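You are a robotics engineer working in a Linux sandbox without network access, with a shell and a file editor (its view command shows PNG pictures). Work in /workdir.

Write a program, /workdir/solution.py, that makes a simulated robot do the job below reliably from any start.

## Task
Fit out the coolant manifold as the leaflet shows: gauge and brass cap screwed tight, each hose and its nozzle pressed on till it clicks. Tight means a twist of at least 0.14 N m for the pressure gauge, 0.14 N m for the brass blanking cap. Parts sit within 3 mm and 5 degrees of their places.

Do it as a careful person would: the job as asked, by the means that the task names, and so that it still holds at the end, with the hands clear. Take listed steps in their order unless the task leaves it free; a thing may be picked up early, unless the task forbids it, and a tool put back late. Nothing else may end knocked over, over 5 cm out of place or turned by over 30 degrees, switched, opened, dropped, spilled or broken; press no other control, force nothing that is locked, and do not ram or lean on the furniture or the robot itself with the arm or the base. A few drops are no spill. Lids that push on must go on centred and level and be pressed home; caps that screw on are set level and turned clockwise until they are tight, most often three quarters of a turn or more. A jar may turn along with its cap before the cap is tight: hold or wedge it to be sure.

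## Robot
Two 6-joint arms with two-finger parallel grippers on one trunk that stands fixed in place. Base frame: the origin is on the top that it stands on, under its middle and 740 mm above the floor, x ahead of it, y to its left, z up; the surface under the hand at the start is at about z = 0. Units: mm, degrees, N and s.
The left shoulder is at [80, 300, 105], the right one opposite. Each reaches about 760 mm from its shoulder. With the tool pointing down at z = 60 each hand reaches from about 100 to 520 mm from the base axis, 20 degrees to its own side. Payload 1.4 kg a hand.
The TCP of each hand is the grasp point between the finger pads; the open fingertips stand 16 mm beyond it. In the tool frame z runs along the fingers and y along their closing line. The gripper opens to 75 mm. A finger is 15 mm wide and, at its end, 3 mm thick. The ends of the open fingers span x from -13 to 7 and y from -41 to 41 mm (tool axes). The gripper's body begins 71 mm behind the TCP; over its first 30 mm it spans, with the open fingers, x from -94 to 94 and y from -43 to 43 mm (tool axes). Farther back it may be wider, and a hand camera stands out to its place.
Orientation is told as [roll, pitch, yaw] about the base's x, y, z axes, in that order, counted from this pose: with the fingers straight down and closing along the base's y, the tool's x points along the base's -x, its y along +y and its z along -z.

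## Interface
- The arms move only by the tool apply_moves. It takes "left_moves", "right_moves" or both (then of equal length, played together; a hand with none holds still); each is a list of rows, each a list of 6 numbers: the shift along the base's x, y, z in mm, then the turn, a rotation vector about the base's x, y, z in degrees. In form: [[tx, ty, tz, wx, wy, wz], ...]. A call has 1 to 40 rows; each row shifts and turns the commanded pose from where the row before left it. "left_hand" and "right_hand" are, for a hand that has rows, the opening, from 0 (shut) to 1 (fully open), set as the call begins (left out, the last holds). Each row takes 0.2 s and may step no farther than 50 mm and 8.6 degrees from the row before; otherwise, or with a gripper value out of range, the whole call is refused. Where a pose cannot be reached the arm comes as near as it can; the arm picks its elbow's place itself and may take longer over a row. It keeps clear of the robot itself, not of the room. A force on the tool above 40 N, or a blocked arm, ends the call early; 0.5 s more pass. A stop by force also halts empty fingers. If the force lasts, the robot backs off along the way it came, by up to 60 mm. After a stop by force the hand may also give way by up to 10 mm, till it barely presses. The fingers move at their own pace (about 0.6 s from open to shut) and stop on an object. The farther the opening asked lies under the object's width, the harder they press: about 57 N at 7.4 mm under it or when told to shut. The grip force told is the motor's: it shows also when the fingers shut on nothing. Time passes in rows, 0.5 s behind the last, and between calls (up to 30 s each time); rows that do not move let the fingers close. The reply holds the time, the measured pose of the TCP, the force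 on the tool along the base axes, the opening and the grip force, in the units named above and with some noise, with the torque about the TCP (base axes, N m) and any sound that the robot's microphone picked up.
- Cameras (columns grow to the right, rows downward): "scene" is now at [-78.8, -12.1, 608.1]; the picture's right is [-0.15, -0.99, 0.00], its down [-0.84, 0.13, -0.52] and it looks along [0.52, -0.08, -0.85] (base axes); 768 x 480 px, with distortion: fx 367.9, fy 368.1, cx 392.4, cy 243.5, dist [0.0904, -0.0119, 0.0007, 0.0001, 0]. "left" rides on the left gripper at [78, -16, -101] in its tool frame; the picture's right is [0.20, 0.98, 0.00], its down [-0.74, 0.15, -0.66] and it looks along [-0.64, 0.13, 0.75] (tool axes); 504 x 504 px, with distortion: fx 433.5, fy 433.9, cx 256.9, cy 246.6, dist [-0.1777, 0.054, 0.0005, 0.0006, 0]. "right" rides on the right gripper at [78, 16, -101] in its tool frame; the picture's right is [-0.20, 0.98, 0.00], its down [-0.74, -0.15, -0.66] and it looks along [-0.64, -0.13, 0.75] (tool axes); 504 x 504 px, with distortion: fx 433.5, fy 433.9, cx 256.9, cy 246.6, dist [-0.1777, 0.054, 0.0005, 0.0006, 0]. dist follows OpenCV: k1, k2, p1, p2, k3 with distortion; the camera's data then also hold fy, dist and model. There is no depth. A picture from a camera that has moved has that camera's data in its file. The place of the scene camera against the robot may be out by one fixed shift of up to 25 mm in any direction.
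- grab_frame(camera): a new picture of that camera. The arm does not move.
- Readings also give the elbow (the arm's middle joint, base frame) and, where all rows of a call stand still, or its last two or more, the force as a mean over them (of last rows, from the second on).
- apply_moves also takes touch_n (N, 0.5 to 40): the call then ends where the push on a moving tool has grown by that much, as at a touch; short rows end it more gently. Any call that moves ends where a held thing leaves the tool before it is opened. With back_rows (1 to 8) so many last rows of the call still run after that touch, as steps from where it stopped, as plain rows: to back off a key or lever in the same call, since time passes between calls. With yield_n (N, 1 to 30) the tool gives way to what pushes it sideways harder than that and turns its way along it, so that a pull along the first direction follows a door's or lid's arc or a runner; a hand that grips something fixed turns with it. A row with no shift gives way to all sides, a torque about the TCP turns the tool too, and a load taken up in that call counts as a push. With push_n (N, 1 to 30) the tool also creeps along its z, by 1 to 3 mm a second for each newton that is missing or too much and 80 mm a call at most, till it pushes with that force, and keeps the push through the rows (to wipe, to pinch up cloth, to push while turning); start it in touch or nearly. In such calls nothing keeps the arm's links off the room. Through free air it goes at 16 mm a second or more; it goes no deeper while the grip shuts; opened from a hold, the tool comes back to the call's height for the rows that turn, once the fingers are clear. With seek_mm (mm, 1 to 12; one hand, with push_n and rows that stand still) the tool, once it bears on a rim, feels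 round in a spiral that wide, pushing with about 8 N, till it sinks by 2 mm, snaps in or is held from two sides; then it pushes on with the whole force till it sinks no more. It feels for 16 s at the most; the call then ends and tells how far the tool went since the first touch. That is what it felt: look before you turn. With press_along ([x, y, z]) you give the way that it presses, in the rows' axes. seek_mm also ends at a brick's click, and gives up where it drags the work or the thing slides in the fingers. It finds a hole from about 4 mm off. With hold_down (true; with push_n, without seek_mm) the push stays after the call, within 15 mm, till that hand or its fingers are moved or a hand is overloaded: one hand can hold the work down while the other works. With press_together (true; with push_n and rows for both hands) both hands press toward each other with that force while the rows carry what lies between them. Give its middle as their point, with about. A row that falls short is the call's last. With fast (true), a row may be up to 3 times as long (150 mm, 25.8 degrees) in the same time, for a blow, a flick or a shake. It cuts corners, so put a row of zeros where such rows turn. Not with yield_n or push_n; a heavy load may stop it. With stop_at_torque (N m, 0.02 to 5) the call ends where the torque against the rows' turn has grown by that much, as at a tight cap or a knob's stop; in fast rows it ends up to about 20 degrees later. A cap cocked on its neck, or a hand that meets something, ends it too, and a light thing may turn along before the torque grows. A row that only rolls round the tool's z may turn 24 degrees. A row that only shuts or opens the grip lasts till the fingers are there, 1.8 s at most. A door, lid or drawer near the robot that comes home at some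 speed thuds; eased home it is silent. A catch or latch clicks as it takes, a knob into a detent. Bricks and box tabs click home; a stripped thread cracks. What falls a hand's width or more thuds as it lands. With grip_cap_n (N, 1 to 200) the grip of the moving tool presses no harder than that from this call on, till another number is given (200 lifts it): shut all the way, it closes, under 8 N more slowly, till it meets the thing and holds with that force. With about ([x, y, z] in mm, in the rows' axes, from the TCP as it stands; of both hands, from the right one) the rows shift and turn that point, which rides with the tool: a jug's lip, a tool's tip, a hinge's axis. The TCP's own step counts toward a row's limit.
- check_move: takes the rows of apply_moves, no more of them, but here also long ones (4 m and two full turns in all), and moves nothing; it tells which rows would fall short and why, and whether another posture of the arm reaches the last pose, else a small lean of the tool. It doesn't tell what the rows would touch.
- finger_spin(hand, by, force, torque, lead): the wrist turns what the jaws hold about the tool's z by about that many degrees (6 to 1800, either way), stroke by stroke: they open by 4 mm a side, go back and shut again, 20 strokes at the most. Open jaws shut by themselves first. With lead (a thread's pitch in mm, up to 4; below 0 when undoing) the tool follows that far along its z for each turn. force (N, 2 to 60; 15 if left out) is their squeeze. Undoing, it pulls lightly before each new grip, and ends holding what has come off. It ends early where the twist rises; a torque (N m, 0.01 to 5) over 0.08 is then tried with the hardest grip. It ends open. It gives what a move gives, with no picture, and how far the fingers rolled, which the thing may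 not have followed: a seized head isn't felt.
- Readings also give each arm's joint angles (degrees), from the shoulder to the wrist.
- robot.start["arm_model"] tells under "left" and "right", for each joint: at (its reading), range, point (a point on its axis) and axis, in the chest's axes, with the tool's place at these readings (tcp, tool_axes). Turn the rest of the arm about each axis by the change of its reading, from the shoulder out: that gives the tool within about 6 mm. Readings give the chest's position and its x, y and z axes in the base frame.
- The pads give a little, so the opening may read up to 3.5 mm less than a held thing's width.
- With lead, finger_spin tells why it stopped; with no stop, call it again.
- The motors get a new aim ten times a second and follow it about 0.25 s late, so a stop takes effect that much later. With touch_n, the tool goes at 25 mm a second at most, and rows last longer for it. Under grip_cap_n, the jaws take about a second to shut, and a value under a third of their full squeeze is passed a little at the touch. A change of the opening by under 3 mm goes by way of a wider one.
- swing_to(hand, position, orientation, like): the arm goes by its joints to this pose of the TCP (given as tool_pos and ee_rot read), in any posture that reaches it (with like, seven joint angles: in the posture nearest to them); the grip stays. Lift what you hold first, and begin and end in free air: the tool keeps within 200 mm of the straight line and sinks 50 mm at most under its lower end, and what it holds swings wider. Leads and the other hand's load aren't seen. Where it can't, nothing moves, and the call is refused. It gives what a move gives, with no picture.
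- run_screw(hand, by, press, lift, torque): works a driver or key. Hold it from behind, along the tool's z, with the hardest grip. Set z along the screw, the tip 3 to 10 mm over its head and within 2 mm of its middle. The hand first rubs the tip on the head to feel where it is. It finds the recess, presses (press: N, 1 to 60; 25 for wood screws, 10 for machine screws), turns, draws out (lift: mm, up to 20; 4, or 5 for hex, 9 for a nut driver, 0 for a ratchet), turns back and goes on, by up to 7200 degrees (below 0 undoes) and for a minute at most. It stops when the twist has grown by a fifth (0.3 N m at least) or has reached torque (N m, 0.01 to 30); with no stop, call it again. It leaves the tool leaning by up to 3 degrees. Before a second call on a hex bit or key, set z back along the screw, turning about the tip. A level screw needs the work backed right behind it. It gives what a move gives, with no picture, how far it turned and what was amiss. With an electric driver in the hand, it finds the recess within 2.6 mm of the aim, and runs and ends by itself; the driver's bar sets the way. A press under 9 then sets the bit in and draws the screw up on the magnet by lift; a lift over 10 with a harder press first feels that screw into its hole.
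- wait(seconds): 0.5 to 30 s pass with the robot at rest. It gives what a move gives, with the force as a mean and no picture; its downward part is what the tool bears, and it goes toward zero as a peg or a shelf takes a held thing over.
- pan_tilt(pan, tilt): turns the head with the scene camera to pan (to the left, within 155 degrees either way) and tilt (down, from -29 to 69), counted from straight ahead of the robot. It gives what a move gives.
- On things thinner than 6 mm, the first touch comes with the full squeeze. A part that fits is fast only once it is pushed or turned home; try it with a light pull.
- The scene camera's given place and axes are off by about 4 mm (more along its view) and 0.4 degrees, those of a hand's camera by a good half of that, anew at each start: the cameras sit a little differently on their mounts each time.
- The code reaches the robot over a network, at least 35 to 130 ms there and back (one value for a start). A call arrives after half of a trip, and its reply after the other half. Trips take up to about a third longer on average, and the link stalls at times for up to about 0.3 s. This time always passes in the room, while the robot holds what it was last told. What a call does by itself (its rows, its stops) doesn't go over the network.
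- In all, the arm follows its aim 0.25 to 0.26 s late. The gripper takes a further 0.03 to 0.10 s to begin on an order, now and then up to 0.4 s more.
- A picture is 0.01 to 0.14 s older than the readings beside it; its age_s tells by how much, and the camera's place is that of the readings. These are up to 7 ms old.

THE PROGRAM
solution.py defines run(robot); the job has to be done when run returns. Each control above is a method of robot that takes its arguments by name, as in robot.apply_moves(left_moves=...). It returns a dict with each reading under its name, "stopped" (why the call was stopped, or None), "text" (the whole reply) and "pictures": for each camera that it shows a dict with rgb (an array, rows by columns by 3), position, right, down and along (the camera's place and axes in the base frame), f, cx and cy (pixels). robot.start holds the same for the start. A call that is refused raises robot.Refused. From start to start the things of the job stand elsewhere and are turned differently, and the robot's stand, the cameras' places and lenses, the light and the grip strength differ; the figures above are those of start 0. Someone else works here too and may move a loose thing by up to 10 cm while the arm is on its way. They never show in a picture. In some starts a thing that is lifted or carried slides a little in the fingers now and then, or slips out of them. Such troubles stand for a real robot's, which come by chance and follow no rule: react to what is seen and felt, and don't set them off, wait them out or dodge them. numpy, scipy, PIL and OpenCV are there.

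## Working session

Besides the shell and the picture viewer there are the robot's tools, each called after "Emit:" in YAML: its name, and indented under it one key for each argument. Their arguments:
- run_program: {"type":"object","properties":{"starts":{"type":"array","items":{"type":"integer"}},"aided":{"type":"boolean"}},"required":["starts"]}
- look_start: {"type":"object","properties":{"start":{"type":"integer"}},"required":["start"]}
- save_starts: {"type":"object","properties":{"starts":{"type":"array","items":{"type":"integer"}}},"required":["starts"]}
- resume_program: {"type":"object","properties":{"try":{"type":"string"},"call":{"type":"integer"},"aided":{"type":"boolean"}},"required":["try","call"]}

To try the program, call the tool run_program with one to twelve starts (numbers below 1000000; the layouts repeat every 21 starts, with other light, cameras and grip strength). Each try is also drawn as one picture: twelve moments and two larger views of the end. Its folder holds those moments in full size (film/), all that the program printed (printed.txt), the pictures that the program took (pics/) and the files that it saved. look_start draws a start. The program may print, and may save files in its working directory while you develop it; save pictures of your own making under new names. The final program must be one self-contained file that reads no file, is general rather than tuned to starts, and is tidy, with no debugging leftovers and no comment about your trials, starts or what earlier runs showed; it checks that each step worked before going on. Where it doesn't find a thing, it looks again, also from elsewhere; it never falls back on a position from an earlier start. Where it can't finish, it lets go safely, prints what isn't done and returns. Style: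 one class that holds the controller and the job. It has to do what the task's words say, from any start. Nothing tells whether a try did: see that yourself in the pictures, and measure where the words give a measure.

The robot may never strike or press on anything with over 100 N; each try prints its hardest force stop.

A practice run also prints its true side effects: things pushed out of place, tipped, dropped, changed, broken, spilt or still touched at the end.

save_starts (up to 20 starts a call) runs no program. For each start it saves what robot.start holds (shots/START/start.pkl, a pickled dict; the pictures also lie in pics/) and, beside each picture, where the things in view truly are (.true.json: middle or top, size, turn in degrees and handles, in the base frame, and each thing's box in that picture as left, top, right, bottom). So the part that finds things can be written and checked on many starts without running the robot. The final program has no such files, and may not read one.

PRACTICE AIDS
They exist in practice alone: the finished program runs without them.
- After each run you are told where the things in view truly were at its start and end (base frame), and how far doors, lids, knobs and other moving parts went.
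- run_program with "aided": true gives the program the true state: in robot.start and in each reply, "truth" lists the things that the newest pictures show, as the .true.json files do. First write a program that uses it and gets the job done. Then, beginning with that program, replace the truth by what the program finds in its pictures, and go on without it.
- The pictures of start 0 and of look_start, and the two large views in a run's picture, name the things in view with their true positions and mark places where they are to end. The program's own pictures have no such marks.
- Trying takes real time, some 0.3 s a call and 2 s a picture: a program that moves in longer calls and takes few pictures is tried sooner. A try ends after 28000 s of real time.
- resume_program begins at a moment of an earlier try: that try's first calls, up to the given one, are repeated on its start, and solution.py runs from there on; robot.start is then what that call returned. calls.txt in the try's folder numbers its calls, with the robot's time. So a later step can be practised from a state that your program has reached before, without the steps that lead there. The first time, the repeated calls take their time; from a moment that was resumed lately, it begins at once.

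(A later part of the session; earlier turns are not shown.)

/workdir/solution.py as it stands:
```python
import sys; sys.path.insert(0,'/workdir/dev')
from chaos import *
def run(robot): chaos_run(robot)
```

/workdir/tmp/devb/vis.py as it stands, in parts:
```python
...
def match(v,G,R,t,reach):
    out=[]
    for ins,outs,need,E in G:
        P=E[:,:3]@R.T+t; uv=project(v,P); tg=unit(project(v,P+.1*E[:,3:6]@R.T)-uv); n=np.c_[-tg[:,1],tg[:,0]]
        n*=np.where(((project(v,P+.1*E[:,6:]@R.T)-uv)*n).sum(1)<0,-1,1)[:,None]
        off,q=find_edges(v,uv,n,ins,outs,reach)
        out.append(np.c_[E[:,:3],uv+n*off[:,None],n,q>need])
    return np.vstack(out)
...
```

Emit:
run_program:
  starts: [115,116,117,118,119,120,121,122]
  aided: true

```text
start 115: the program ran to its end; ended at 2082 s after 1243 calls; force stops 0; side effects: none; picture: runs/043_start115/film.png
truly, at the start (base frame, mm): pressure gauge middle [248.0, -170.0, 17.0], turned 132.0 degrees; brass blanking cap middle [432.0, -255.0, 8.0], turned -123.0 degrees; long coolant hose middle [407.0, -5.0, 63.0], turned -84.0 degrees; medium coolant hose middle [354.0, -10.0, 49.0], turned -84.0 degrees; short coolant hose middle [279.0, -113.0, 25.0], turned 159.0 degrees; needle nozzle middle [173.0, -326.0, 20.0], turned 169.0 degrees; yellow collet middle [419.0, 182.0, 23.0], turned -90.0 degrees; blue collet middle [363.0, 182.0, 23.0], turned -90.0 degrees; blue collet middle [307.0, 182.0, 23.0], turned -90.0 degrees; knurled collet nut middle [255.0, 289.0, 11.0], turned -90.0 degrees; nozzle peg board middle [340.0, -425.0, 9.0], turned -90.0 degrees; knurled collet nut middle [255.0, 363.0, 11.0], turned -90.0 degrees; ball stylus middle [419.0, 128.0, 47.0], turned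 -90.0 degrees; spot drill middle [363.0, 128.0, 43.0], turned -90.0 degrees; collet block middle [335.0, 155.0, 9.0], turned -90.0 degrees; yellow collet middle [251.0, 182.0, 23.0], turned -90.0 degrees
truly, at the end (base frame, mm): pressure gauge middle [340.0, -120.0, 51.0], turned 32.0 degrees; brass blanking cap middle [340.0, -320.0, 42.0], turned -21.0 degrees; long coolant hose middle [393.0, -155.0, 26.0], turned 34.0 degrees; medium coolant hose middle [340.0, -178.0, 75.0], turned -35.0 degrees; short coolant hose middle [340.0, -262.0, 61.0], turned 159.0 degrees; needle nozzle middle [173.0, -326.0, 20.0], turned 169.0 degrees; shower nozzle middle [340.0, -178.0, 122.0], turned 83.0 degrees; wide nozzle middle [340.0, -262.0, 92.0], turned -17.0 degrees; blue collet middle [307.0, 182.0, 23.0], turned -90.0 degrees; blue collet middle [363.0, 182.0, 23.0], turned -90.0 degrees; knurled collet nut middle [255.0, 289.0, 11.0], turned -90.0 degrees; spot drill middle [363.0, 128.0, 43.0], turned -90.0 degrees; edge finder middle [251.0, 128.0, 45.0], turned -90.0 degrees; knurled collet nut middle [255.0, 363.0, 11.0], turned -90.0 degrees; engraving point middle [307.0, 128.0, 42.0], turned -90.0 degrees; yellow collet middle [251.0, 182.0, 23.0], turned -90.0 degrees
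Setback in fit: the move was stopped: chaos
Setback in fit: the move was stopped: stopped in row 24 (right hand): the held thing left the tool; the commanded pose is now the measured one
Setback in fit: the move was stopped: chaos
Setback in fit: it is not where it was
Setback in fit: the move was stopped: chaos
Setback in fit: it is not to be found
Setback in fit: it is not to be found
Setback in fit: it is not where it was
Setback in fit: it is not to be found
Setback in fit: the move was stopped: chaos
Not done: long hose not fitted, needle nozzle not fitted

start 116: the program ran to its end; ended at 973 s after 644 calls; force stops 0; side effects: none; picture: runs/043_start116/film.png
truly, at the start (base frame, mm): pressure gauge middle [214.0, 326.0, 17.0], turned -147.0 degrees; brass blanking cap middle [205.0, 155.0, 8.0], turned -7.0 degrees; long coolant hose middle [525.0, 251.0, 63.0], turned -149.0 degrees; medium coolant hose middle [497.0, 297.0, 49.0], turned -149.0 degrees; short coolant hose middle [407.0, 164.0, 25.0], turned -82.0 degrees; needle nozzle middle [344.0, 142.0, 20.0], turned -92.0 degrees; shower nozzle middle [345.0, 64.0, 16.0], turned 120.0 degrees; wide nozzle middle [135.0, -72.0, 14.0], turned 79.0 degrees; hose peg board middle [482.0, 320.0, 9.0], turned -149.0 degrees; engraving point middle [520.0, 439.0, 42.0], turned -135.0 degrees; edge finder middle [480.0, 479.0, 45.0], turned -135.0 degrees; ball stylus middle [599.0, 360.0, 47.0], turned -135.0 degrees; collet block middle [559.0, 438.0, 9.0], turned -135.0 degrees; yellow collet middle [518.0, 517.0, 23.0], turned -135.0 degrees; yellow collet middle [637.0, 398.0, 23.0], turned -135.0 degrees; coolant manifold leaflet middle [510.0, 10.0, 133.0], turned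 -136.0 degrees
truly, at the end (base frame, mm): pressure gauge middle [368.0, 240.0, 51.0], turned -77.0 degrees; brass blanking cap middle [226.0, 99.0, 42.0], turned 139.0 degrees; long coolant hose middle [297.0, 170.0, 89.0], turned -149.0 degrees; medium coolant hose middle [327.0, 199.0, 75.0], turned -169.0 degrees; short coolant hose middle [267.0, 140.0, 61.0], turned -82.0 degrees; needle nozzle middle [297.0, 170.0, 154.0], turned -154.0 degrees; shower nozzle middle [327.0, 199.0, 122.0], turned 178.0 degrees; wide nozzle middle [267.0, 140.0, 92.0], turned 30.0 degrees; edge finder middle [480.0, 479.0, 45.0], turned -135.0 degrees
Setback in fit: the move was stopped: chaos
Setback in fit: the move was stopped: chaos
Setback in fit: the move was stopped: chaos
The manifold is fitted out.

start 117: the program ran to its end; ended at 2010 s after 1108 calls; force stops 0; side effects: none; picture: runs/043_start117/film.png
truly, at the start (base frame, mm): pressure gauge middle [173.0, -213.0, 17.0], turned 75.0 degrees; brass blanking cap middle [354.0, -356.0, 13.0], turned -81.0 degrees; long coolant hose middle [403.0, -13.0, 63.0], turned -90.0 degrees; medium coolant hose middle [349.0, -13.0, 49.0], turned -90.0 degrees; short coolant hose middle [242.0, -209.0, 25.0], turned 88.0 degrees; needle nozzle middle [419.0, -203.0, 20.0], turned -172.0 degrees; shower nozzle middle [258.0, -503.0, 16.0], turned -48.0 degrees; yellow collet middle [419.0, 182.0, 23.0], turned -90.0 degrees; blue collet middle [363.0, 182.0, 23.0], turned -90.0 degrees; blue collet middle [307.0, 182.0, 23.0], turned -90.0 degrees; knurled collet nut middle [255.0, 289.0, 11.0], turned -90.0 degrees; nozzle peg board middle [339.0, -412.0, 9.0], turned -89.0 degrees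; knurled collet nut middle [255.0, 363.0, 11.0], turned -90.0 degrees; ball stylus middle [419.0, 128.0, 47.0], turned -90.0 degrees; spot drill middle [363.0, 128.0, 43.0], turned -90.0 degrees; collet block middle [335.0, 155.0, 9.0], turned -90.0 degrees
truly, at the end (base frame, mm): pressure gauge middle [340.0, -120.0, 51.0], turned -44.0 degrees; long coolant hose middle [340.0, -220.0, 89.0], turned -159.0 degrees; medium coolant hose middle [340.0, -178.0, 75.0], turned 111.0 degrees; short coolant hose middle [340.0, -262.0, 61.0], turned -134.0 degrees; needle nozzle middle [340.0, -220.0, 154.0], turned 91.0 degrees; shower nozzle middle [340.0, -178.0, 122.0], turned 133.0 degrees; wide nozzle middle [340.0, -262.0, 92.0], turned 156.0 degrees; blue collet middle [307.0, 182.0, 23.0], turned -90.0 degrees; blue collet middle [363.0, 182.0, 23.0], turned -90.0 degrees; knurled collet nut middle [255.0, 289.0, 11.0], turned -90.0 degrees; spot drill middle [363.0, 128.0, 43.0], turned -90.0 degrees; coolant manifold leaflet middle [591.0, -250.0, 133.0], turned -82.0 degrees; edge finder middle [251.0, 128.0, 45.0], turned -90.0 degrees; engraving point middle [307.0, 128.0, 42.0], turned -90.0 degrees; knurled collet nut middle [255.0, 363.0, 11.0], turned -90.0 degrees; yellow collet middle [251.0, 182.0, 23.0], turned -90.0 degrees
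Setback in fit: the move was stopped: chaos
Setback in fit: it lies otherwise than it seemed
Setback in fit: the move was stopped: chaos
Setback in fit: the fingers met something
Setback in fit: the move was stopped: stopped in row 9 (right hand): the held thing left the tool; the commanded pose is now the measured one
Setback in fit: it is not to be found
Setback in fit: it is not to be found
Setback in fit: it is not to be found
Setback in fit: the move was stopped: chaos
Setback in fit: the move was stopped: chaos
Not done: brass blanking cap not fitted

start 118: the program ran to its end; ended at 1090 s after 641 calls; force stops 0; side effects: none; picture: runs/043_start118/film.png
truly, at the start (base frame, mm): pressure gauge middle [306.0, -220.0, 17.0], turned 111.0 degrees; brass blanking cap middle [129.0, 13.0, 8.0], turned -8.0 degrees; long coolant hose middle [382.0, 121.0, 63.0], turned -90.0 degrees; medium coolant hose middle [328.0, 121.0, 49.0], turned -90.0 degrees; short coolant hose middle [365.0, -121.0, 25.0], turned -54.0 degrees; needle nozzle middle [285.0, -233.0, 6.0], turned 134.0 degrees; shower nozzle middle [250.0, -393.0, 16.0], turned 27.0 degrees; wide nozzle middle [322.0, -286.0, 24.0], turned -40.0 degrees; ball stylus middle [319.0, 228.0, 47.0], turned -90.0 degrees; yellow collet middle [319.0, 282.0, 23.0], turned -90.0 degrees; spot drill middle [263.0, 228.0, 43.0], turned -90.0 degrees; blue collet middle [263.0, 282.0, 23.0], turned -90.0 degrees; hose peg board middle [301.0, 121.0, 9.0], turned -90.0 degrees; nozzle peg board middle [268.0, -306.0, 9.0], turned -91.0 degrees; coolant manifold leaflet middle [508.0, -156.0, 133.0], turned -92.0 degrees; collet block middle [235.0, 255.0, 9.0], turned -90.0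 degrees
truly, at the end (base frame, mm): pressure gauge middle [240.0, -20.0, 51.0], turned -7.0 degrees; brass blanking cap middle [240.0, -220.0, 42.0], turned -18.0 degrees; long coolant hose middle [240.0, -120.0, 89.0], turned 144.0 degrees; medium coolant hose middle [240.0, -78.0, 75.0], turned -141.0 degrees; short coolant hose middle [240.0, -162.0, 61.0], turned -35.0 degrees; needle nozzle middle [240.0, -120.0, 154.0], turned 38.0 degrees; shower nozzle middle [240.0, -78.0, 122.0], turned -155.0 degrees; wide nozzle middle [240.0, -162.0, 92.0], turned 10.0 degrees; ball stylus middle [319.0, 228.0, 47.0], turned -90.0 degrees; spot drill middle [263.0, 228.0, 43.0], turned -90.0 degrees; yellow collet middle [319.0, 282.0, 23.0], turned -90.0 degrees; blue collet middle [263.0, 282.0, 23.0], turned -90.0 degrees; coolant manifold leaflet middle [508.0, -156.0, 133.0], turned -92.0 degrees; engraving point middle [207.0, 228.0, 42.0], turned -90.0 degrees; tool holder leaflet middle [489.0, 500.0, 133.0], turned -90.0 degrees; blue collet middle [207.0, 282.0, 23.0], turned -90.0 degrees
Setback in fit: it is not where it was
Setback in fit: the move was stopped: chaos
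Setback in fetch: the move was stopped: chaos
Setback in fetch: it has slid and hangs by its top
Setback in fit: the move was stopped: chaos
The manifold is fitted out.

start 119: the program ran to its end; ended at 1434 s after 828 calls; force stops 1, the hardest at 40 N; side effects: none; picture: runs/043_start119/film.png
truly, at the start (base frame, mm): pressure gauge middle [433.0, -264.0, 17.0], turned 11.0 degrees; long coolant hose middle [366.0, -28.0, 63.0], turned -118.0 degrees; medium coolant hose middle [319.0, -3.0, 49.0], turned -118.0 degrees; short coolant hose middle [423.0, -161.0, 25.0], turned 123.0 degrees; needle nozzle middle [223.0, -220.0, 20.0], turned 109.0 degrees; shower nozzle middle [284.0, -318.0, 16.0], turned 69.0 degrees; wide nozzle middle [249.0, -117.0, 14.0], turned 86.0 degrees; yellow collet middle [419.0, 182.0, 23.0], turned -90.0 degrees; blue collet middle [363.0, 182.0, 23.0], turned -90.0 degrees; blue collet middle [307.0, 182.0, 23.0], turned -90.0 degrees; coolant manifold leaflet middle [574.0, -293.0, 133.0], turned -91.0 degrees; knurled collet nut middle [255.0, 289.0, 11.0], turned -90.0 degrees; nozzle peg board middle [340.0, -425.0, 9.0], turned -90.0 degrees; ball stylus middle [419.0, 128.0, 47.0], turned -90.0 degrees; knurled collet nut middle [255.0, 363.0, 11.0], turned -90.0 degrees; spot drill middle [363.0, 128.0, 43.0], turned -90.0 degrees
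truly, at the end (base frame, mm): pressure gauge middle [340.0, -120.0, 51.0], turned 45.0 degrees; brass blanking cap middle [340.0, -320.0, 42.0], turned 58.0 degrees; long coolant hose middle [340.0, -220.0, 89.0], turned -155.0 degrees; medium coolant hose middle [340.0, -178.0, 75.0], turned -169.0 degrees; short coolant hose middle [340.0, -262.0, 61.0], turned 114.0 degrees; needle nozzle middle [340.0, -220.0, 154.0], turned 178.0 degrees; shower nozzle middle [340.0, -178.0, 122.0], turned -157.0 degrees; wide nozzle middle [340.0, -262.0, 92.0], turned -113.0 degrees; coolant manifold leaflet middle [575.0, -293.0, 133.0], turned -91.0 degrees; blue collet middle [363.0, 183.0, 23.0], turned -90.0 degrees; blue collet middle [307.0, 183.0, 23.0], turned -90.0 degrees; spot drill middle [363.0, 129.0, 43.0], turned -90.0 degrees; knurled collet nut middle [255.0, 289.0, 11.0], turned -90.0 degrees; edge finder middle [251.0, 128.0, 45.0], turned -90.0 degrees; engraving point middle [307.0, 129.0, 42.0], turned -90.0 degrees; yellow collet middle [419.0, 183.0, 23.0], turned -90.0 degrees
Setback in fit: the move was stopped: chaos
Setback in fit: the move was stopped: chaos
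Setback in fit: the move was stopped: chaos
Setback in fit: the move was stopped: chaos
Setback in fit: the fingers did not close on it
The manifold is fitted out.

start 120: the program ran to its end; ended at 1421 s after 798 calls; force stops 0; side effects: none; picture: runs/043_start120/film.png
truly, at the start (base frame, mm): pressure gauge middle [426.0, -250.0, 17.0], turned -97.0 degrees; brass blanking cap middle [253.0, -231.0, 8.0], turned 29.0 degrees; long coolant hose middle [529.0, -11.0, 63.0], turned -94.0 degrees; medium coolant hose middle [475.0, -7.0, 49.0], turned -94.0 degrees; short coolant hose middle [58.0, -117.0, 25.0], turned 95.0 degrees; needle nozzle middle [270.0, -186.0, 20.0], turned -134.0 degrees; shower nozzle middle [258.0, -311.0, 16.0], turned -46.0 degrees; wide nozzle middle [183.0, -239.0, 14.0], turned -67.0 degrees; yellow collet middle [419.0, 182.0, 23.0], turned -90.0 degrees; blue collet middle [363.0, 182.0, 23.0], turned -90.0 degrees; blue collet middle [307.0, 182.0, 23.0], turned -90.0 degrees; knurled collet nut middle [255.0, 289.0, 11.0], turned -90.0 degrees; nozzle peg board middle [340.0, -425.0, 9.0], turned -90.0 degrees; ball stylus middle [419.0, 128.0, 47.0], turned -90.0 degrees; spot drill middle [363.0, 128.0, 43.0], turned -90.0 degrees; knurled collet nut middle [255.0, 363.0, 11.0], turned -90.0 degrees
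truly, at the end (base frame, mm): pressure gauge middle [340.0, -120.0, 51.0], turned 16.0 degrees; brass blanking cap middle [340.0, -320.0, 42.0], turned 112.0 degrees; long coolant hose middle [340.0, -220.0, 89.0], turned 137.0 degrees; medium coolant hose middle [340.0, -178.0, 75.0], turned -29.0 degrees; short coolant hose middle [340.0, -262.0, 61.0], turned 23.0 degrees; needle nozzle middle [340.0, -220.0, 154.0], turned 154.0 degrees; shower nozzle middle [340.0, -178.0, 122.0], turned -16.0 degrees; wide nozzle middle [340.0, -262.0, 92.0], turned 53.0 degrees; coolant manifold leaflet middle [588.0, -287.0, 133.0], turned -92.0 degrees; blue collet middle [363.0, 182.0, 23.0], turned -90.0 degrees; blue collet middle [307.0, 182.0, 23.0], turned -90.0 degrees; spot drill middle [363.0, 128.0, 43.0], turned -90.0 degrees; knurled collet nut middle [255.0, 289.0, 11.0], turned -90.0 degrees; yellow collet middle [419.0, 182.0, 23.0], turned -90.0 degrees; edge finder middle [251.0, 128.0, 45.0], turned -90.0 degrees; engraving point middle [307.0, 128.0, 42.0], turned -90.0 degrees
Setback in fit: the move was stopped: chaos
Setback in fit: it lies otherwise than it seemed
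Setback in fit: the move was stopped: stopped in row 10 (right hand): the held thing left the tool; the commanded pose is now the measured one
Setback in fit: it lies otherwise than it seemed
Setback in fit: the move was stopped: chaos
Setback in fit: the move was stopped: chaos
Setback in fit: the move was stopped: chaos
The manifold is fitted out.

start 121: the program ran to its end; ended at 1685 s after 980 calls; force stops 0; side effects: none; picture: runs/043_start121/film.png
truly, at the start (base frame, mm): pressure gauge middle [244.0, -305.0, 17.0], turned -77.0 degrees; brass blanking cap middle [176.0, -198.0, 8.0], turned -137.0 degrees; long coolant hose middle [289.0, -11.0, 63.0], turned -73.0 degrees; medium coolant hose middle [238.0, -27.0, 49.0], turned -73.0 degrees; short coolant hose middle [417.0, 14.0, 25.0], turned -98.0 degrees; needle nozzle middle [251.0, -198.0, 20.0], turned -84.0 degrees; shower nozzle middle [275.0, -518.0, 16.0], turned 24.0 degrees; yellow collet middle [419.0, 182.0, 23.0], turned -90.0 degrees; blue collet middle [363.0, 182.0, 23.0], turned -90.0 degrees; blue collet middle [307.0, 182.0, 23.0], turned -90.0 degrees; knurled collet nut middle [255.0, 289.0, 11.0], turned -90.0 degrees; nozzle peg board middle [340.0, -425.0, 9.0], turned -90.0 degrees; ball stylus middle [419.0, 128.0, 47.0], turned -90.0 degrees; knurled collet nut middle [255.0, 363.0, 11.0], turned -90.0 degrees; spot drill middle [363.0, 128.0, 43.0], turned -90.0 degrees; collet block middle [335.0, 155.0, 9.0], turned -90.0 degrees
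truly, at the end (base frame, mm): pressure gauge middle [340.0, -120.0, 51.0], turned -161.0 degrees; brass blanking cap middle [340.0, -320.0, 42.0], turned 106.0 degrees; long coolant hose middle [340.0, -220.0, 89.0], turned 168.0 degrees; medium coolant hose middle [340.0, -178.0, 75.0], turned -75.0 degrees; short coolant hose middle [340.0, -262.0, 61.0], turned -119.0 degrees; needle nozzle middle [340.0, -220.0, 154.0], turned -64.0 degrees; shower nozzle middle [340.0, -178.0, 122.0], turned -136.0 degrees; wide nozzle middle [340.0, -262.0, 92.0], turned 68.0 degrees; coolant manifold leaflet middle [597.0, -232.0, 133.0], turned -94.0 degrees; blue collet middle [363.0, 182.0, 23.0], turned -90.0 degrees; blue collet middle [307.0, 182.0, 23.0], turned -90.0 degrees; spot drill middle [363.0, 128.0, 43.0], turned -90.0 degrees; knurled collet nut middle [255.0, 289.0, 11.0], turned -90.0 degrees; edge finder middle [251.0, 128.0, 45.0], turned -90.0 degrees; engraving point middle [307.0, 128.0, 42.0], turned -90.0 degrees; yellow collet middle [419.0, 182.0, 23.0], turned -90.0 degrees
Setback in fit: the move was stopped: chaos
Setback in fit: no free way
Setback in fit: no free way
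Setback in fit: the move was stopped: chaos
Setback in fit: the move was stopped: chaos
Setback in fit: the move was stopped: chaos
The manifold is fitted out.

start 122: the program ran to its end; ended at 2131 s after 1130 calls; force stops 0; side effects: none; picture: runs/043_start122/film.png
truly, at the start (base frame, mm): pressure gauge middle [311.0, 330.0, 17.0], turned -108.0 degrees; brass blanking cap middle [233.0, 277.0, 8.0], turned 93.0 degrees; long coolant hose middle [520.0, 325.0, 63.0], turned -121.0 degrees; medium coolant hose middle [474.0, 353.0, 49.0], turned -121.0 degrees; short coolant hose middle [237.0, 374.0, 25.0], turned -166.0 degrees; needle nozzle middle [389.0, 164.0, 20.0], turned -169.0 degrees; shower nozzle middle [149.0, 178.0, 16.0], turned -125.0 degrees; wide nozzle middle [-8.0, 196.0, 14.0], turned 106.0 degrees; hose peg board middle [451.0, 367.0, 9.0], turned -121.0 degrees; spot drill middle [559.0, 400.0, 43.0], turned -135.0 degrees; edge finder middle [480.0, 479.0, 45.0], turned -135.0 degrees; ball stylus middle [599.0, 360.0, 47.0], turned -135.0 degrees; collet block middle [559.0, 438.0, 9.0], turned -135.0 degrees; blue collet middle [558.0, 477.0, 23.0], turned -135.0 degrees; yellow collet middle [518.0, 517.0, 23.0], turned -135.0 degrees; coolant manifold leaflet middle [471.0, 23.0, 133.0], turned -133.0 degrees
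truly, at the end (base frame, mm): pressure gauge middle [368.0, 240.0, 51.0], turned 31.0 degrees; brass blanking cap middle [226.0, 99.0, 42.0], turned 143.0 degrees; long coolant hose middle [297.0, 170.0, 89.0], turned -47.0 degrees; medium coolant hose middle [327.0, 199.0, 75.0], turned 139.0 degrees; short coolant hose middle [267.0, 140.0, 61.0], turned 143.0 degrees; needle nozzle middle [297.0, 170.0, 154.0], turned 130.0 degrees; shower nozzle middle [327.0, 199.0, 122.0], turned -38.0 degrees; wide nozzle middle [267.0, 140.0, 92.0], turned 167.0 degrees
Setback in fit: the move was stopped: chaos
Setback in fit: it is not to be found
Setback in fit: the move was stopped: chaos
Setback in fit: the move was stopped: chaos
Setback in fit: the move was stopped: chaos
Setback in fit: the move was stopped: stopped in row 8 (left hand): the held thing left the tool; the commanded pose is now the measured one
The manifold is fitted out.
```

```bash
cd /workdir; cp tmp/sol_042.py solution.py; grep -n "CHAOS\|SETBACK\|TRULY\|REMOVAL\|left the tool" runs/043_start115/log.txt | grep -v "^.*  [0-9]* [rl] " | cut -c1-170 | sed -n 1,50p; echo; grep -n "CHAOS\|SETBACK\|TRULY\|REMOVAL\|SET DOWN" runs/043_start117/log.txt | cut -c1-170 | sed -n 1,30p
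```

```text
30:TRULY pressure gauge ('true', [248.0, -170.0, 17.0], 0, 132.0)
52:CHAOS pressure gauge row 4 of 10 foot [-40.9  54.3  78.2] tilt 2
55:SETBACK Setback('the move was stopped: chaos')
69:TRULY pressure gauge ('true', [180.0, -166.0, 17.0], 180, 65.0)
75:REMOVAL PRES~179(-160,55|1.3) right 16 lean 150 h 22 to [-162.1 -265.1    0. ] cost 41 detour 22 62.2s
120:TRULY pressure gauge ('true', [176.0, -485.0, 20.0], 90, -30.0)
126:REMOVAL PRES~87(-165,-265|1.5) right 7 lean 49 h 25 to [-249.6 -328.4    0. ] cost 11 detour 100 16.3s
164:TRULY pressure gauge ('true', [91.0, -557.0, 17.0], 0, -58.0)
291:TRULY brass blanking cap ('true', [432.0, -255.0, 8.0], 0, -123.0)
313:STOPPED stopped in row 24 (right hand): the held thing left the tool; the commanded pose is now the measured one
315:SETBACK Setback('the move was stopped: stopped in row 24 (right hand): the held thing left the tool; the commanded pose is now the measured one')
337:TRULY brass blanking cap ('true', [408.0, -248.0, 13.0], 90, -52.0)
343:REMOVAL BRAS~93(69,-27|1.8) right 11 lean -48 h 14 to [-148.    63.7    0. ] cost 20 detour 100 7.8s
363:CHAOS brass blanking cap row 25 of 39 foot [-90.3  39.3  57.4] tilt 46
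366:SETBACK Setback('the move was stopped: chaos')
380:TRULY brass blanking cap ('true', [271.0, -256.0, 8.0], 180, 126.0)
386:REMOVAL BRAS~179(-69,-35|1.7) right 16 lean 147 h 6 to [-145.1 -321.4    0. ] cost 41 detour 24 33.1s
434:TRULY brass blanking cap ('true', [201.0, -543.0, 13.0], 90, 136.0)
440:REMOVAL BRAS~92(-140,-323|1.8) right 11 lean 58 h 11 to [-234.  -340.4    0. ] cost 14 detour 100 7.0s
478:TRULY brass blanking cap ('true', [106.0, -565.0, 8.0], 0, -109.0)
484:SETBACK Setback('it is not where it was')
502:TRULY brass blanking cap ('true', [115.0, -636.0, 8.0], 0, -110.0)
604:TRULY medium hose ('true', [354.0, -10.0, 49.0], 0, -84.0)
616:TRULY short hose ('true', [279.0, -113.0, 25.0], 0, 159.0)
628:TRULY needle nozzle ('true', [173.0, -326.0, 20.0], 0, 169.0)
640:TRULY shower nozzle ('true', [296.0, -509.0, 16.0], 0, 5.0)
652:TRULY wide nozzle ('true', [391.0, -492.0, 14.0], 0, 43.0)
664:TRULY long hose ('true', [407.0, -5.0, 63.0], 0, -84.0)
688:CHAOS long hose row 12 of 19 foot [57.4 39.8 82.4] tilt 1
691:SETBACK Setback('the move was stopped: chaos')
835:TRULY long hose ('true', [393.0, -155.0, 26.0], 70, 34.0)
836:SETBACK Setback('it is not to be found')
972:TRULY long hose ('true', [393.0, -155.0, 26.0], 70, 34.0)
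973:SETBACK Setback('it is not to be found')
1049:TRULY long hose ('true', [393.0, -155.0, 26.0], 70, 34.0)
1055:REMOVAL LONG~96(56,79|1.4) right 16 lean -91 h 29 to [-146.9   64.8    0. ] cost 26 detour 18 48.5s
1060:SETBACK Setback('it is not where it was')
1224:TRULY long hose ('true', [393.0, -155.0, 26.0], 70, 34.0)
1225:SETBACK Setback('it is not to be found')
1243:TRULY medium hose ('true', [354.0, -10.0, 49.0], 0, -84.0)
1294:TRULY short hose ('true', [279.0, -113.0, 25.0], 0, 159.0)
1354:TRULY shower nozzle ('true', [296.0, -509.0, 16.0], 0, 5.0)
1375:CHAOS shower nozzle row 0 of 23 foot [ -48.3 -290.    38.5] tilt 0
1378:SETBACK Setback('the move was stopped: chaos')
1396:TRULY shower nozzle ('true', [253.0, -469.0, 16.0], 180, 62.0)
1402:REMOVAL SHOW~179(-88,-250|1.8) right 14 lean 159 h 23 to [ -33.2 -330.7    0. ] cost 37 detour 16 38.6s
1443:TRULY shower nozzle ('true', [311.0, -536.0, 12.0], 79, -53.0)
1449:REMOVAL SHOW~79(-29,-318|1.7) right 4 lean 47 h 27 to [-136.2 -297.     0. ] cost 6 detour 100 8.1s
1494:TRULY shower nozzle ('true', [203.0, -519.0, 16.0], 0, 22.0)
1542:TRULY wide nozzle ('true', [391.0, -492.0, 14.0], 0, 43.0)

34:TRULY pressure gauge ('true', [173.0, -213.0, 17.0], 0, 75.0)
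54:CHAOS pressure gauge row 18 of 24 foot [-4.7 72.8 87.1] tilt 8
57:SETBACK Setback('the move was stopped: chaos')
95:TRULY pressure gauge ('true', [434.0, -237.0, 20.0], 90, 7.0)
101:REMOVAL PRES~93(94,-17|1.5) right 11 lean -55 h 24 to [-135.4  117.7    0. ] cost 17 detour 100 15.0s
106:SETBACK Setback('it lies otherwise than it seemed')
120:TRULY pressure gauge ('true', [434.0, -237.0, 20.0], 90, 7.0)
126:REMOVAL PRES~90(94,-19|1.6) right 5 lean 64 h 26 to [-140.6   97.1    0. ] cost 20 detour 100 12.7s
154:SET DOWN PRES(-141,101|1.5)
165:TRULY pressure gauge ('true', [203.0, -120.0, 17.0], 0, -114.0)
270:TRULY brass blanking cap ('true', [354.0, -356.0, 13.0], 26, -81.0)
276:REMOVAL BRAS~27(15,-136|1.5) right 8 lean 19 h 15 to [-190.  -259.1    0. ] cost 26 detour 100 10.4s
296:CHAOS brass blanking cap row 9 of 23 foot [-104.8 -230.    77.8] tilt 25
299:SETBACK Setback('the move was stopped: chaos')
321:TRULY brass blanking cap ('true', [164.0, -467.0, 8.0], 180, -151.0)
327:REMOVAL BRAS~179(-177,-249|1.8) right 16 lean 148 h 6 to [-169.4 -343.7    0. ] cost 42 detour 24 38.6s
353:SET DOWN BRAS~102(-169,-344|1.5)
364:TRULY brass blanking cap ('true', [173.0, -562.0, 13.0], 90, -35.0)
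370:REMOVAL BRAS~88(-168,-343|1.9) right 14 lean 54 h 9 to [-246.  -285.3    0. ] cost 17 detour 100 6.5s
383:SETBACK Setback('the fingers met something')
397:TRULY brass blanking cap ('true', [173.0, -562.0, 13.0], 90, -35.0)
403:REMOVAL BRAS~86(-167,-343|1.6) right 12 lean 82 h 11 to [-250.3 -286.8    0. ] cost 28 detour 100 5.7s
422:SETBACK Setback('the move was stopped: stopped in row 9 (right hand): the held thing left the tool; the commanded pose is now the measured one')
559:TRULY brass blanking cap ('true', [62.0, -937.0, 11.0], 89, -89.0)
560:SETBACK Setback('it is not to be found')
709:TRULY brass blanking cap ('true', [62.0, -937.0, 11.0], 89, -89.0)
710:SETBACK Setback('it is not to be found')
859:TRULY brass blanking cap ('true', [62.0, -937.0, 11.0], 89, -89.0)
860:SETBACK Setback('it is not to be found')
874:TRULY medium hose ('true', [349.0, -13.0, 49.0], 0, -90.0)
```

View /workdir/runs/043_start115/film.png

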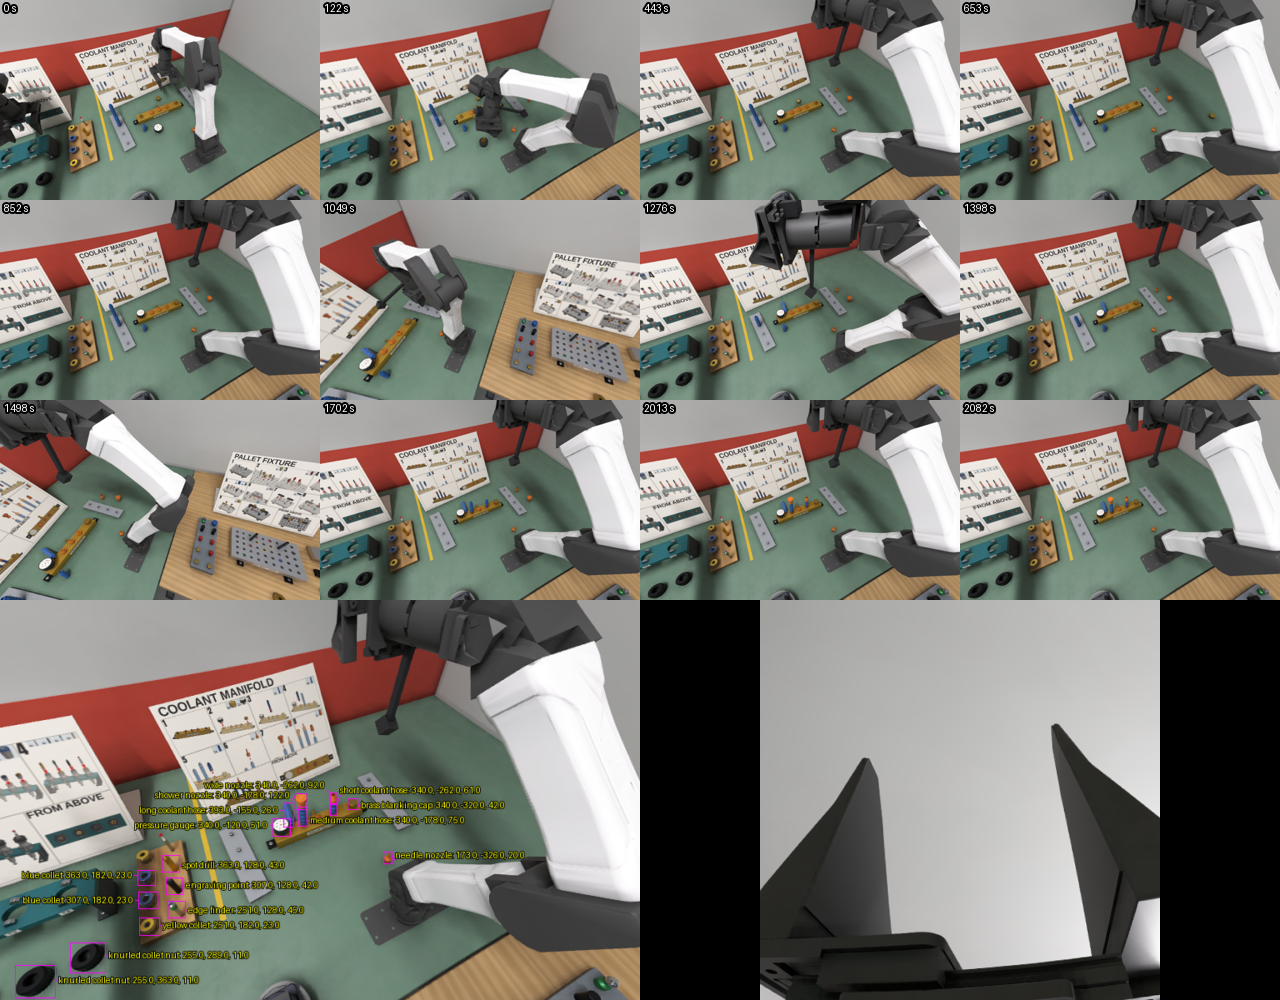

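```bash
cd /workdir; sed -n '691,760p;1035,1062p' runs/043_start115/log.txt | grep -v "^  [0-9]\|loose\|spot" | cut -c1-200; cat dev/vw.py
```

```text
SETBACK Setback('the move was stopped: chaos')
STATE st495.pkl call 495
==== LOCATE long hose
STATE st497.pkl call 497
500 scene 88
   found need(-168,-103|0.7) show(-45,-287|0.8) wide(47,-267|0.7) shor(-60,107|0.8) medi(19,210|0.8) long(17,73|0.7)
503 view 89 right placed [-0.3 -0.1 -0.  -0.2  0.  -0.1]
   found SHOR(-62,106|1.7) MEDI^(14,210|1.9) long~92(59,71|1.3)
506 view 90 right - 
   found long~85(54,72|1.1) long(-62,108|1.5) shor~89(0,102|0.6)
509 view 91 right placed [-0.2  0.4  0.1 -0.1  0.  -0. ]
   found SHOR(-61,107|1.6) shor~81(78,68|1.1)
512 view 92 right - 
   found long~76(56,51|1.3) SHOR(-60,106|1.5)
515 scene 93
   found need(-167,-105|0.7) show(-45,-287|0.8) wide(47,-267|0.7) shor(-60,107|0.8) medi(19,210|0.8) long(17,73|0.7)
518 view 94 right placed [-0.3  0.5  0.3  0.   0.1  0.2]
   found MEDI^(15,211|1.8) long~93(61,73|1.3) SHOR(-61,107|1.6)
521 scene 95
   found need(-167,-105|0.7) show(-45,-287|0.8) wide(47,-267|0.7) shor(-60,107|0.8) medi(19,210|0.8) long(17,73|0.7)
524 view 96 right placed [-0.  -0.2 -0.  -0.1 -0.  -0. ]
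   found MEDI^(14,211|1.8) medi~84(68,70|1.4) shor^(-66,101|1.6)
527 view 97 right - 
   found NEED(-167,-107|1.8) SHOW(-45,-291|1.8)
530 view 98 right - 
   found NEED(-167,-106|1.8) SHOR(-62,108|1.7)
533 view 99 right - 
   found 
536 view 100 right - 
   found WIDE(51,-273|1.8)
539 view 101 right placed [-1.1 -0.5  0.   0.1  0.2 -0.1]
   found SHOR(-61,107|1.8) long~94(55,55|1.0)
542 view 102 right placed [-0.4 -0.5 -0.2 -0.1  0.1 -0.1]
   found MEDI^(14,209|1.8) SHOR(-61,107|1.7)
545 view 103 right placed [-0.2  0.4  0.4 -0.  -0.1  0.1]
548 view 104 right placed [-0.2 -0.   0.3  0.   0.1 -0.1]
772 scene 173
   found need(-168,-104|0.8) wide(48,-268|0.8) medi(16,210|0.8) shor(-62,109|0.8) long~89(51,58|0.8)
774 scene 174
   found show(-46,-287|0.8) wide(49,-269|0.7) wide(-170,-104|0.7) long(14,68|0.8) medi(21,211|0.8) shor(-60,106|0.9)
777 view 175 right placed [-0.2  0.2 -0.  -0.  -0.   0. ]
   found MEDI^(14,211|1.9) long~88(52,80|1.3) SHOR(-61,107|1.6)
780 view 176 right - 
   found need~106(249,312|1.2) SHOR(-62,109|1.5) MEDI^(13,212|1.8) LONG~96(56,79|1.4)
TRULY long hose ('true', [393.0, -155.0, 26.0], 70, 34.0)
DIRECT LONG~96(56,79|1.4) 5 cost 57.4 lean -65 h 34 2.1s
REMOVAL LONG~96(56,79|1.4) right 16 lean -91 h 29 to [-146.9   64.8    0. ] cost 26 detour 18 48.5s
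784 view 177 right - 
   grades share 0.06 match 0.06 shown 0.76 fill -0.59 | share 0.24 match -0.01 shown 0.75 fill -0.56 |
SETBACK Setback('it is not where it was')
STATE st784.pkl call 784
"""vw.py RUN k1 k2 ... [-full]: views with the fits drawn in"""
from dbg import *
def draw(d,size=500,full=False,label=''):
    v=view_of(d); im=image(v); N=d['view'] if not full else d['view']
    hand=d['kind']!='scene'
    if N and not full:
        P=np.vstack([n[0] for n in N]); P=P[((P>0)&(P<504)).all(1)]; c=(P.min(0)+P.max(0))/2; h=max(np.ptp(P,axis=0).max()/2+15,60)
    else: c=np.array(im.shape[1::-1])/2; h=c.max()
    k=size/2/h*(-1 if hand else 1); A=np.array([[k,0,size/2-k*c[0]],[0,k,size/2-k*c[1]]])
    im=cv2.warpAffine(im,A,(size,size),flags=cv2.INTER_CUBIC if abs(k)>1 else cv2.INTER_AREA)
    for model,found in N[-2:]:
        for x in model@A[:,:2].T+A[:,2]: cv2.circle(im,tuple((x*4).round().astype(int)),4,(0,255,0),-1,cv2.LINE_AA,2)
        for x in found@A[:,:2].T+A[:,2]: cv2.circle(im,tuple((x*4).round().astype(int)),4,(255,0,255),-1,cv2.LINE_AA,2)
    cv2.putText(im,label,(4,18),0,.6,(0,255,255),2); return im
if __name__=='__main__':
    a=[x for x in sys.argv[1:] if x[0]!='-']; full='-full' in sys.argv; ims=[]
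    for x in a:
        if not x.isdigit() or len(x)==3 and x[0]=='0': V=load(x); continue
        ims.append(draw(V[int(x)],500 if len(a)<8 else 380,full,x))
    n=3 if len(a)<8 else 4
    while len(ims)%n and len(ims)>n: ims.append(0*ims[0])
    cv2.imwrite('/workdir/tmp/m.png',np.vstack([np.hstack(ims[i:i+n]) for i in range(0,len(ims),n)]))
```

```bash
cd /workdir/dev; python3 vw.py 043_start115 89 90 91 92 101 176 -full; cat t53.py; cat det.py
```

```text
"""t53.py RUN name x y z [maxk]: what the finder makes of a part at this base position, in all views that show it"""
from det import *
r=sys.argv[1]; V=load(r); j=job_for(V); c=carry(world_of(V),[list(map(float,sys.argv[3:6]))])[0]; c[2]=float(sys.argv[5]); ims=[]; print('world',c)
fams={'gauge':['dial','case']}.get(sys.argv[2],[sys.argv[2]]); k0,k1=map(int,sys.argv[6:8])
for k,d in list(enumerate(V))[k0:k1]:
    v=view_of(d); close=d['kind']!='scene'; j.veil_known(v,[])
    if not close: j.map_bench(v); j.veil_known(v,[])
    if not in_sight(v,c+10*circle(4),420 if close else 2000).all() or len(ims)>=14: continue
    floor=floor_of(v,15); room=np.min([on_map(j.clutter[h],floor) for h in (BULKY,TALL)],0)
    allowed=(room>-8)&(length(floor-v.pose[:3,3])<(420 if close else 1100))
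    F=[t for f in fams for t in find_parts(v,f,FAMILIES[f],allowed,close)]
    print(k,d['kind'],'room %.0f'%min(on_map(j.clutter[h],c[None])[0] for h in (BULKY,TALL)),*[brief(t) for t in F if length(middle_of(t)-c)<40],'|',sum(length(middle_of(t)-c)>=40 for t in F))
    im,A=crop(v,c,60,200,close); cv2.putText(im,str(k),(4,18),0,.6,(0,255,255),2)
    e=cv2.warpAffine(((evidence_for(v,fams[-1])+1)*127).astype(np.uint8),A,(200,200))[...,None].repeat(3,2); ims.append(np.vstack([im,e]))
while len(ims)%7: ims.append(0*ims[0])
cv2.imwrite('/workdir/tmp/m.png',np.vstack([np.hstack(ims[i:i+7]) for i in range(0,len(ims),7)]))
from dbg import *
from mont import mont
def job_for(V):
    j=Job.__new__(Job); j.covered,j.strewn,j.bare,j.paper,j.seen=np.zeros((5,*MAP_CELLS.shape[:2]),bool); j.fitted=[]; j.loose=[]; j.map_bench(view_of(V[0])); return j
def world_of(V):
    if 'W' not in V[0]:
        F=job_for(V).parts_in(view_of(V[0]),False); W=V[-1]['toworld']; B=np.array([middle_of(t) for t in F])
        A=carry(W,[t['centre'] for t in V[0]['truth'] if t['name'] in NAMES.values()])
        for _ in range(3):
            D=B[None]-A[:,None]; D=D[np.arange(len(A)),length(D).argmin(1)]; s=np.median(D,0)*[1,1,0]; A+=s; W=shifted(W,s)
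        V[0]['W']=W
    return V[0]['W']
def truths(V,d):
    W=world_of(V); T={**V[-1]['alltruth'],**d['alltruth']}; out={}
    for p in PARTS:
        t=T.get(NAMES[p.name])
        if t: c=carry(W,[t['centre']])[0]; c[2]=t['centre'][2]; out[p.name]=(c,t['tilt'])
    return out
def desc(t): return f"{t.part.name[:5]}{'' if t.stands else '~%d'%angle_between(t.pose[:3,2],Z)}{'^' if t.stands and t.pose[2,3]>5 else ''}"
if __name__=='__main__':
  for r in DATA:
    V=load(r); j=job_for(V); t0=time.time(); F=j.parts_in(view_of(V[0]),False); tr=truths(V,V[0]); s=''; used=set()
    for n,(c,tilt) in tr.items():
        near=[(length(middle_of(t)-c),i) for i,t in enumerate(F) if t.part.colour==next(p for p in PARTS if p.name==n).colour]
        d,i=min(near,default=(99,0))
        if d>28: s+=f' MISS:{n[:5]}'; continue
        used.add(i); t=F[i]; s+=f" {desc(t)}{'' if t.part.name==n else '!='+n[:5]}:{t.match:.1f}"+(f'({d:.0f})' if d>17 else '')
    print(r[9:],'%.1fs'%(time.time()-t0),s,'|',' '.join(f'{desc(t)}:{t.match:.1f}{middle_of(t)[:2].round()}' for i,t in enumerate(F) if i not in used))
```

View /workdir/tmp/m.png

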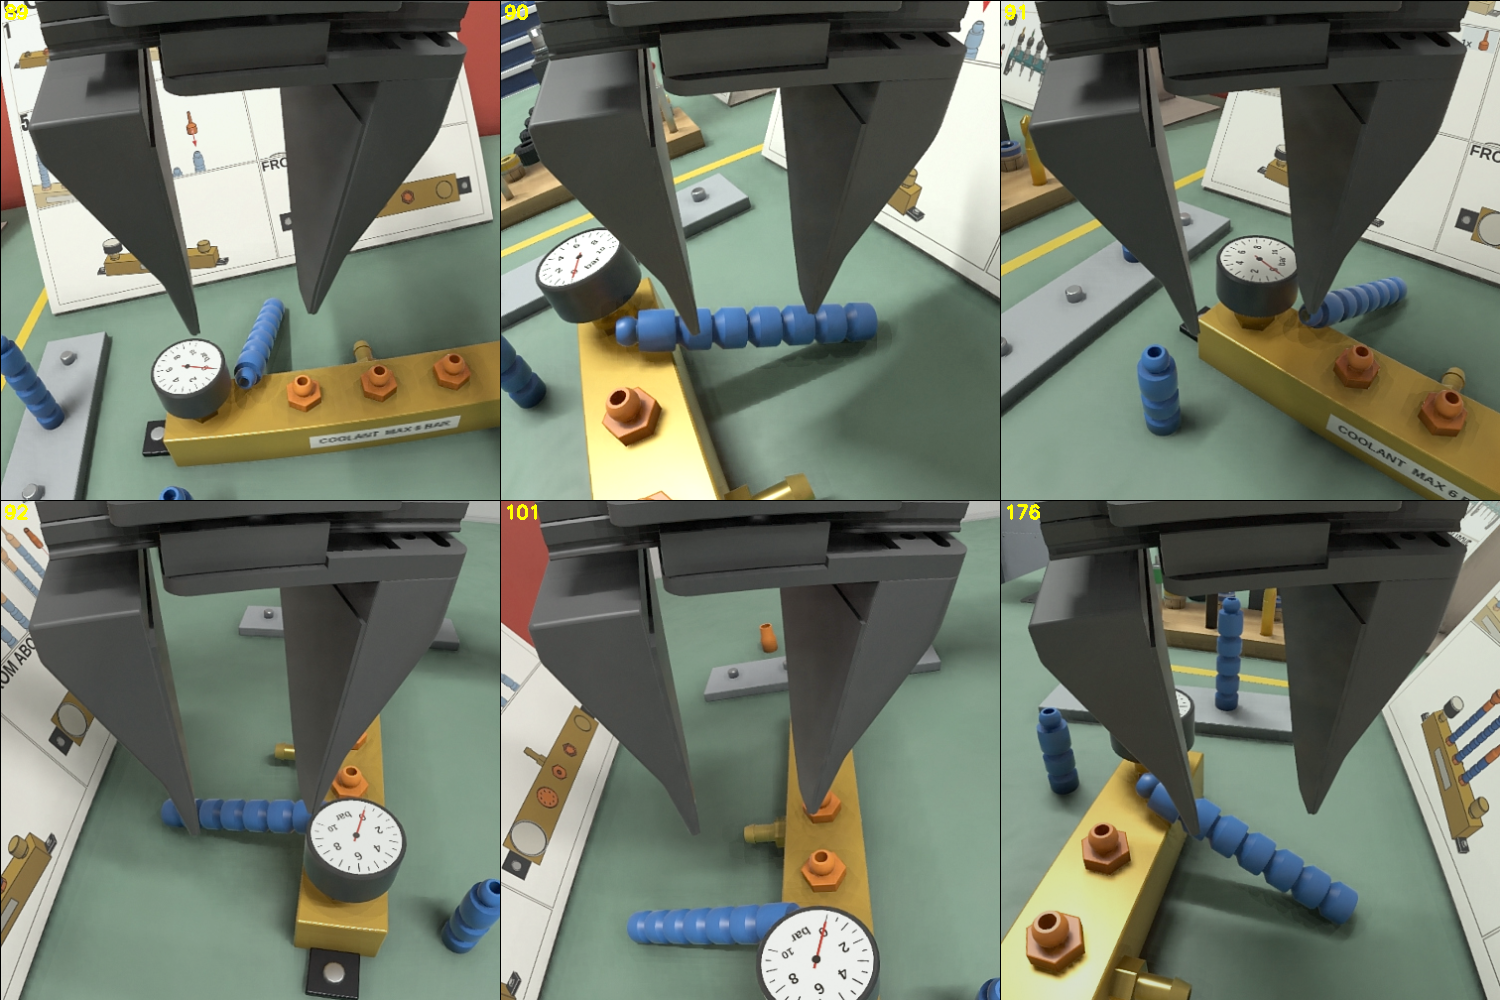

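```bash
cd /workdir; cat > dev/t72.py <<'E'
import glob,re,collections
C=collections.defaultdict(list)
for f in sorted(glob.glob('/workdir/runs/0*_start*/log.txt')):
    L=open(f).read().split('\n'); armed=None; part=None
    for l in L:
        if l.startswith('CHAOS') or 'left the tool' in l and l.startswith('SETBACK') or 'slipped out' in l: armed=True
        m=re.match(r"TRULY (.*) \('true', \[(.*?)\], (\d+)",l)
        if m and armed:
            armed=False; z=float(m.group(2).split(',')[2]); C[m.group(1)].append((int(z),int(m.group(3)),f.split('/')[3].replace('_start',':')))
for p,v in C.items():
    c=collections.defaultdict(list)
    for z,t,r in v: c[(z,t//4*4)].append(r)
    print(p,len(v),' '.join(f'z{z}/t{t}:{len(r) if len(r)>1 else r[0]}' for (z,t),r in sorted(c.items())))
E
python3 dev/t72.py; grep -n "CHAOS\|SETBACK\|TRULY\|REMOVAL\|SET DOWN" runs/043_start122/log.txt | cut -c1-150 | sed -n 1,12p;  grep -n -B3 -A6 "STOPPED" runs/043_start119/log.txt | cut -c1-230 | head -60
```

```text
pressure gauge 21 z17/t0:4 z17/t180:8 z18/t52:043:119 z20/t80:043:121 z20/t88:7
long hose 18 z8/t88:037:53 z9/t88:10 z12/t84:035:51 z17/t100:043:120 z26/t68:043:115 z53/t0:3 z63/t0:035:50
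medium hose 13 z8/t88:043:122 z9/t88:8 z39/t0:035:50 z49/t0:3
brass blanking cap 16 z8/t0:7 z8/t180:6 z11/t88:043:117 z13/t88:2
wide nozzle 4 z8/t96:4
needle nozzle 10 z7/t104:7 z12/t80:043:118 z20/t0:2
short hose 8 z9/t88:6 z25/t0:2
shower nozzle 6 z11/t80:2 z12/t76:043:122 z16/t180:2 z128/t32:043:116
41:TRULY pressure gauge ('true', [311.0, 330.0, 17.0], 0, -108.0)
62:CHAOS pressure gauge row 9 of 16 foot [-88.9  71.9  71.4] tilt 6
65:SETBACK Setback('the move was stopped: chaos')
293:TRULY pressure gauge ('true', [298.0, 234.0, 20.0], 90, 157.0)
294:SETBACK Setback('it is not to be found')
324:TRULY pressure gauge ('true', [298.0, 234.0, 20.0], 90, 157.0)
330:REMOVAL PRES~89(-45,46|1.4) left 1 lean -93 h 26 to [-202.   203.3    0. ] cost 68 detour 22 28.6s
361:SET DOWN PRES~89(-202,203|1.5)
380:TRULY pressure gauge ('true', [305.0, 461.0, 20.0], 90, 33.0)
386:REMOVAL PRES~89(-201,212|1.6) left 16 lean 50 h 27 to [-290.2  178.3    0. ] cost 11 detour 100 8.0s
416:SET DOWN PRES(-290,184|1.5)
431:TRULY pressure gauge ('true', [225.0, 505.0, 17.0], 0, -69.0)
1025-   grades share 1.00 match 0.75 shown 1.00 fill 0.96 |
1026-   again [-0.1 -0.   0.5  0.6  1.   0.1] [-41.1 -79.2  11.2]
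1027-  752 r 2 {'touch_n': 9} t 1308.1 p [-62.  -65.9  21.9] F [ 0.5  0.1 -0.2] M [0.04, 0.02, 0.07] o 35.1 0.1 
1028:STOPPED stopped in row 1 (right hand): the force on the tool passed its limit at 40 N (the readings are from after the stop); the commanded pose is now the measured one
1029-  753 r 1 {'right_hand': 0.0} t 1309.0 p [-58.2 -68.3  28.9] F [-1.   1.8  2.8] M [0.01, 0.05, -0.06] o 0.1 44.6 ['stops so far: 1, the hardest at 40 N', 'stopped in row 1 (right hand): the force on the tool passed its limit 
1030-SETBACK Setback('the fingers did not close on it')
1031-STATE st753.pkl call 753
1032-  754 r 1 {'right_hand': 0.4} t 1310.0 p [-59.1 -68.7  28.2] F [-0.6  0.5  1.8] M [0.0, 0.0, 0.01] o 30.1 0.0 ['stops so far: 1, the hardest at 40 N']
1033-  755 r 8  t 1312.2 p [-78.8 -56.9  56. ] F [ 0.5 -0.5 -0.9] M [-0.04, 0.03, 0.02] o 30.1 0.1 ['stops so far: 1, the hardest at 40 N']
1034-==== LOCATE wide nozzle
```

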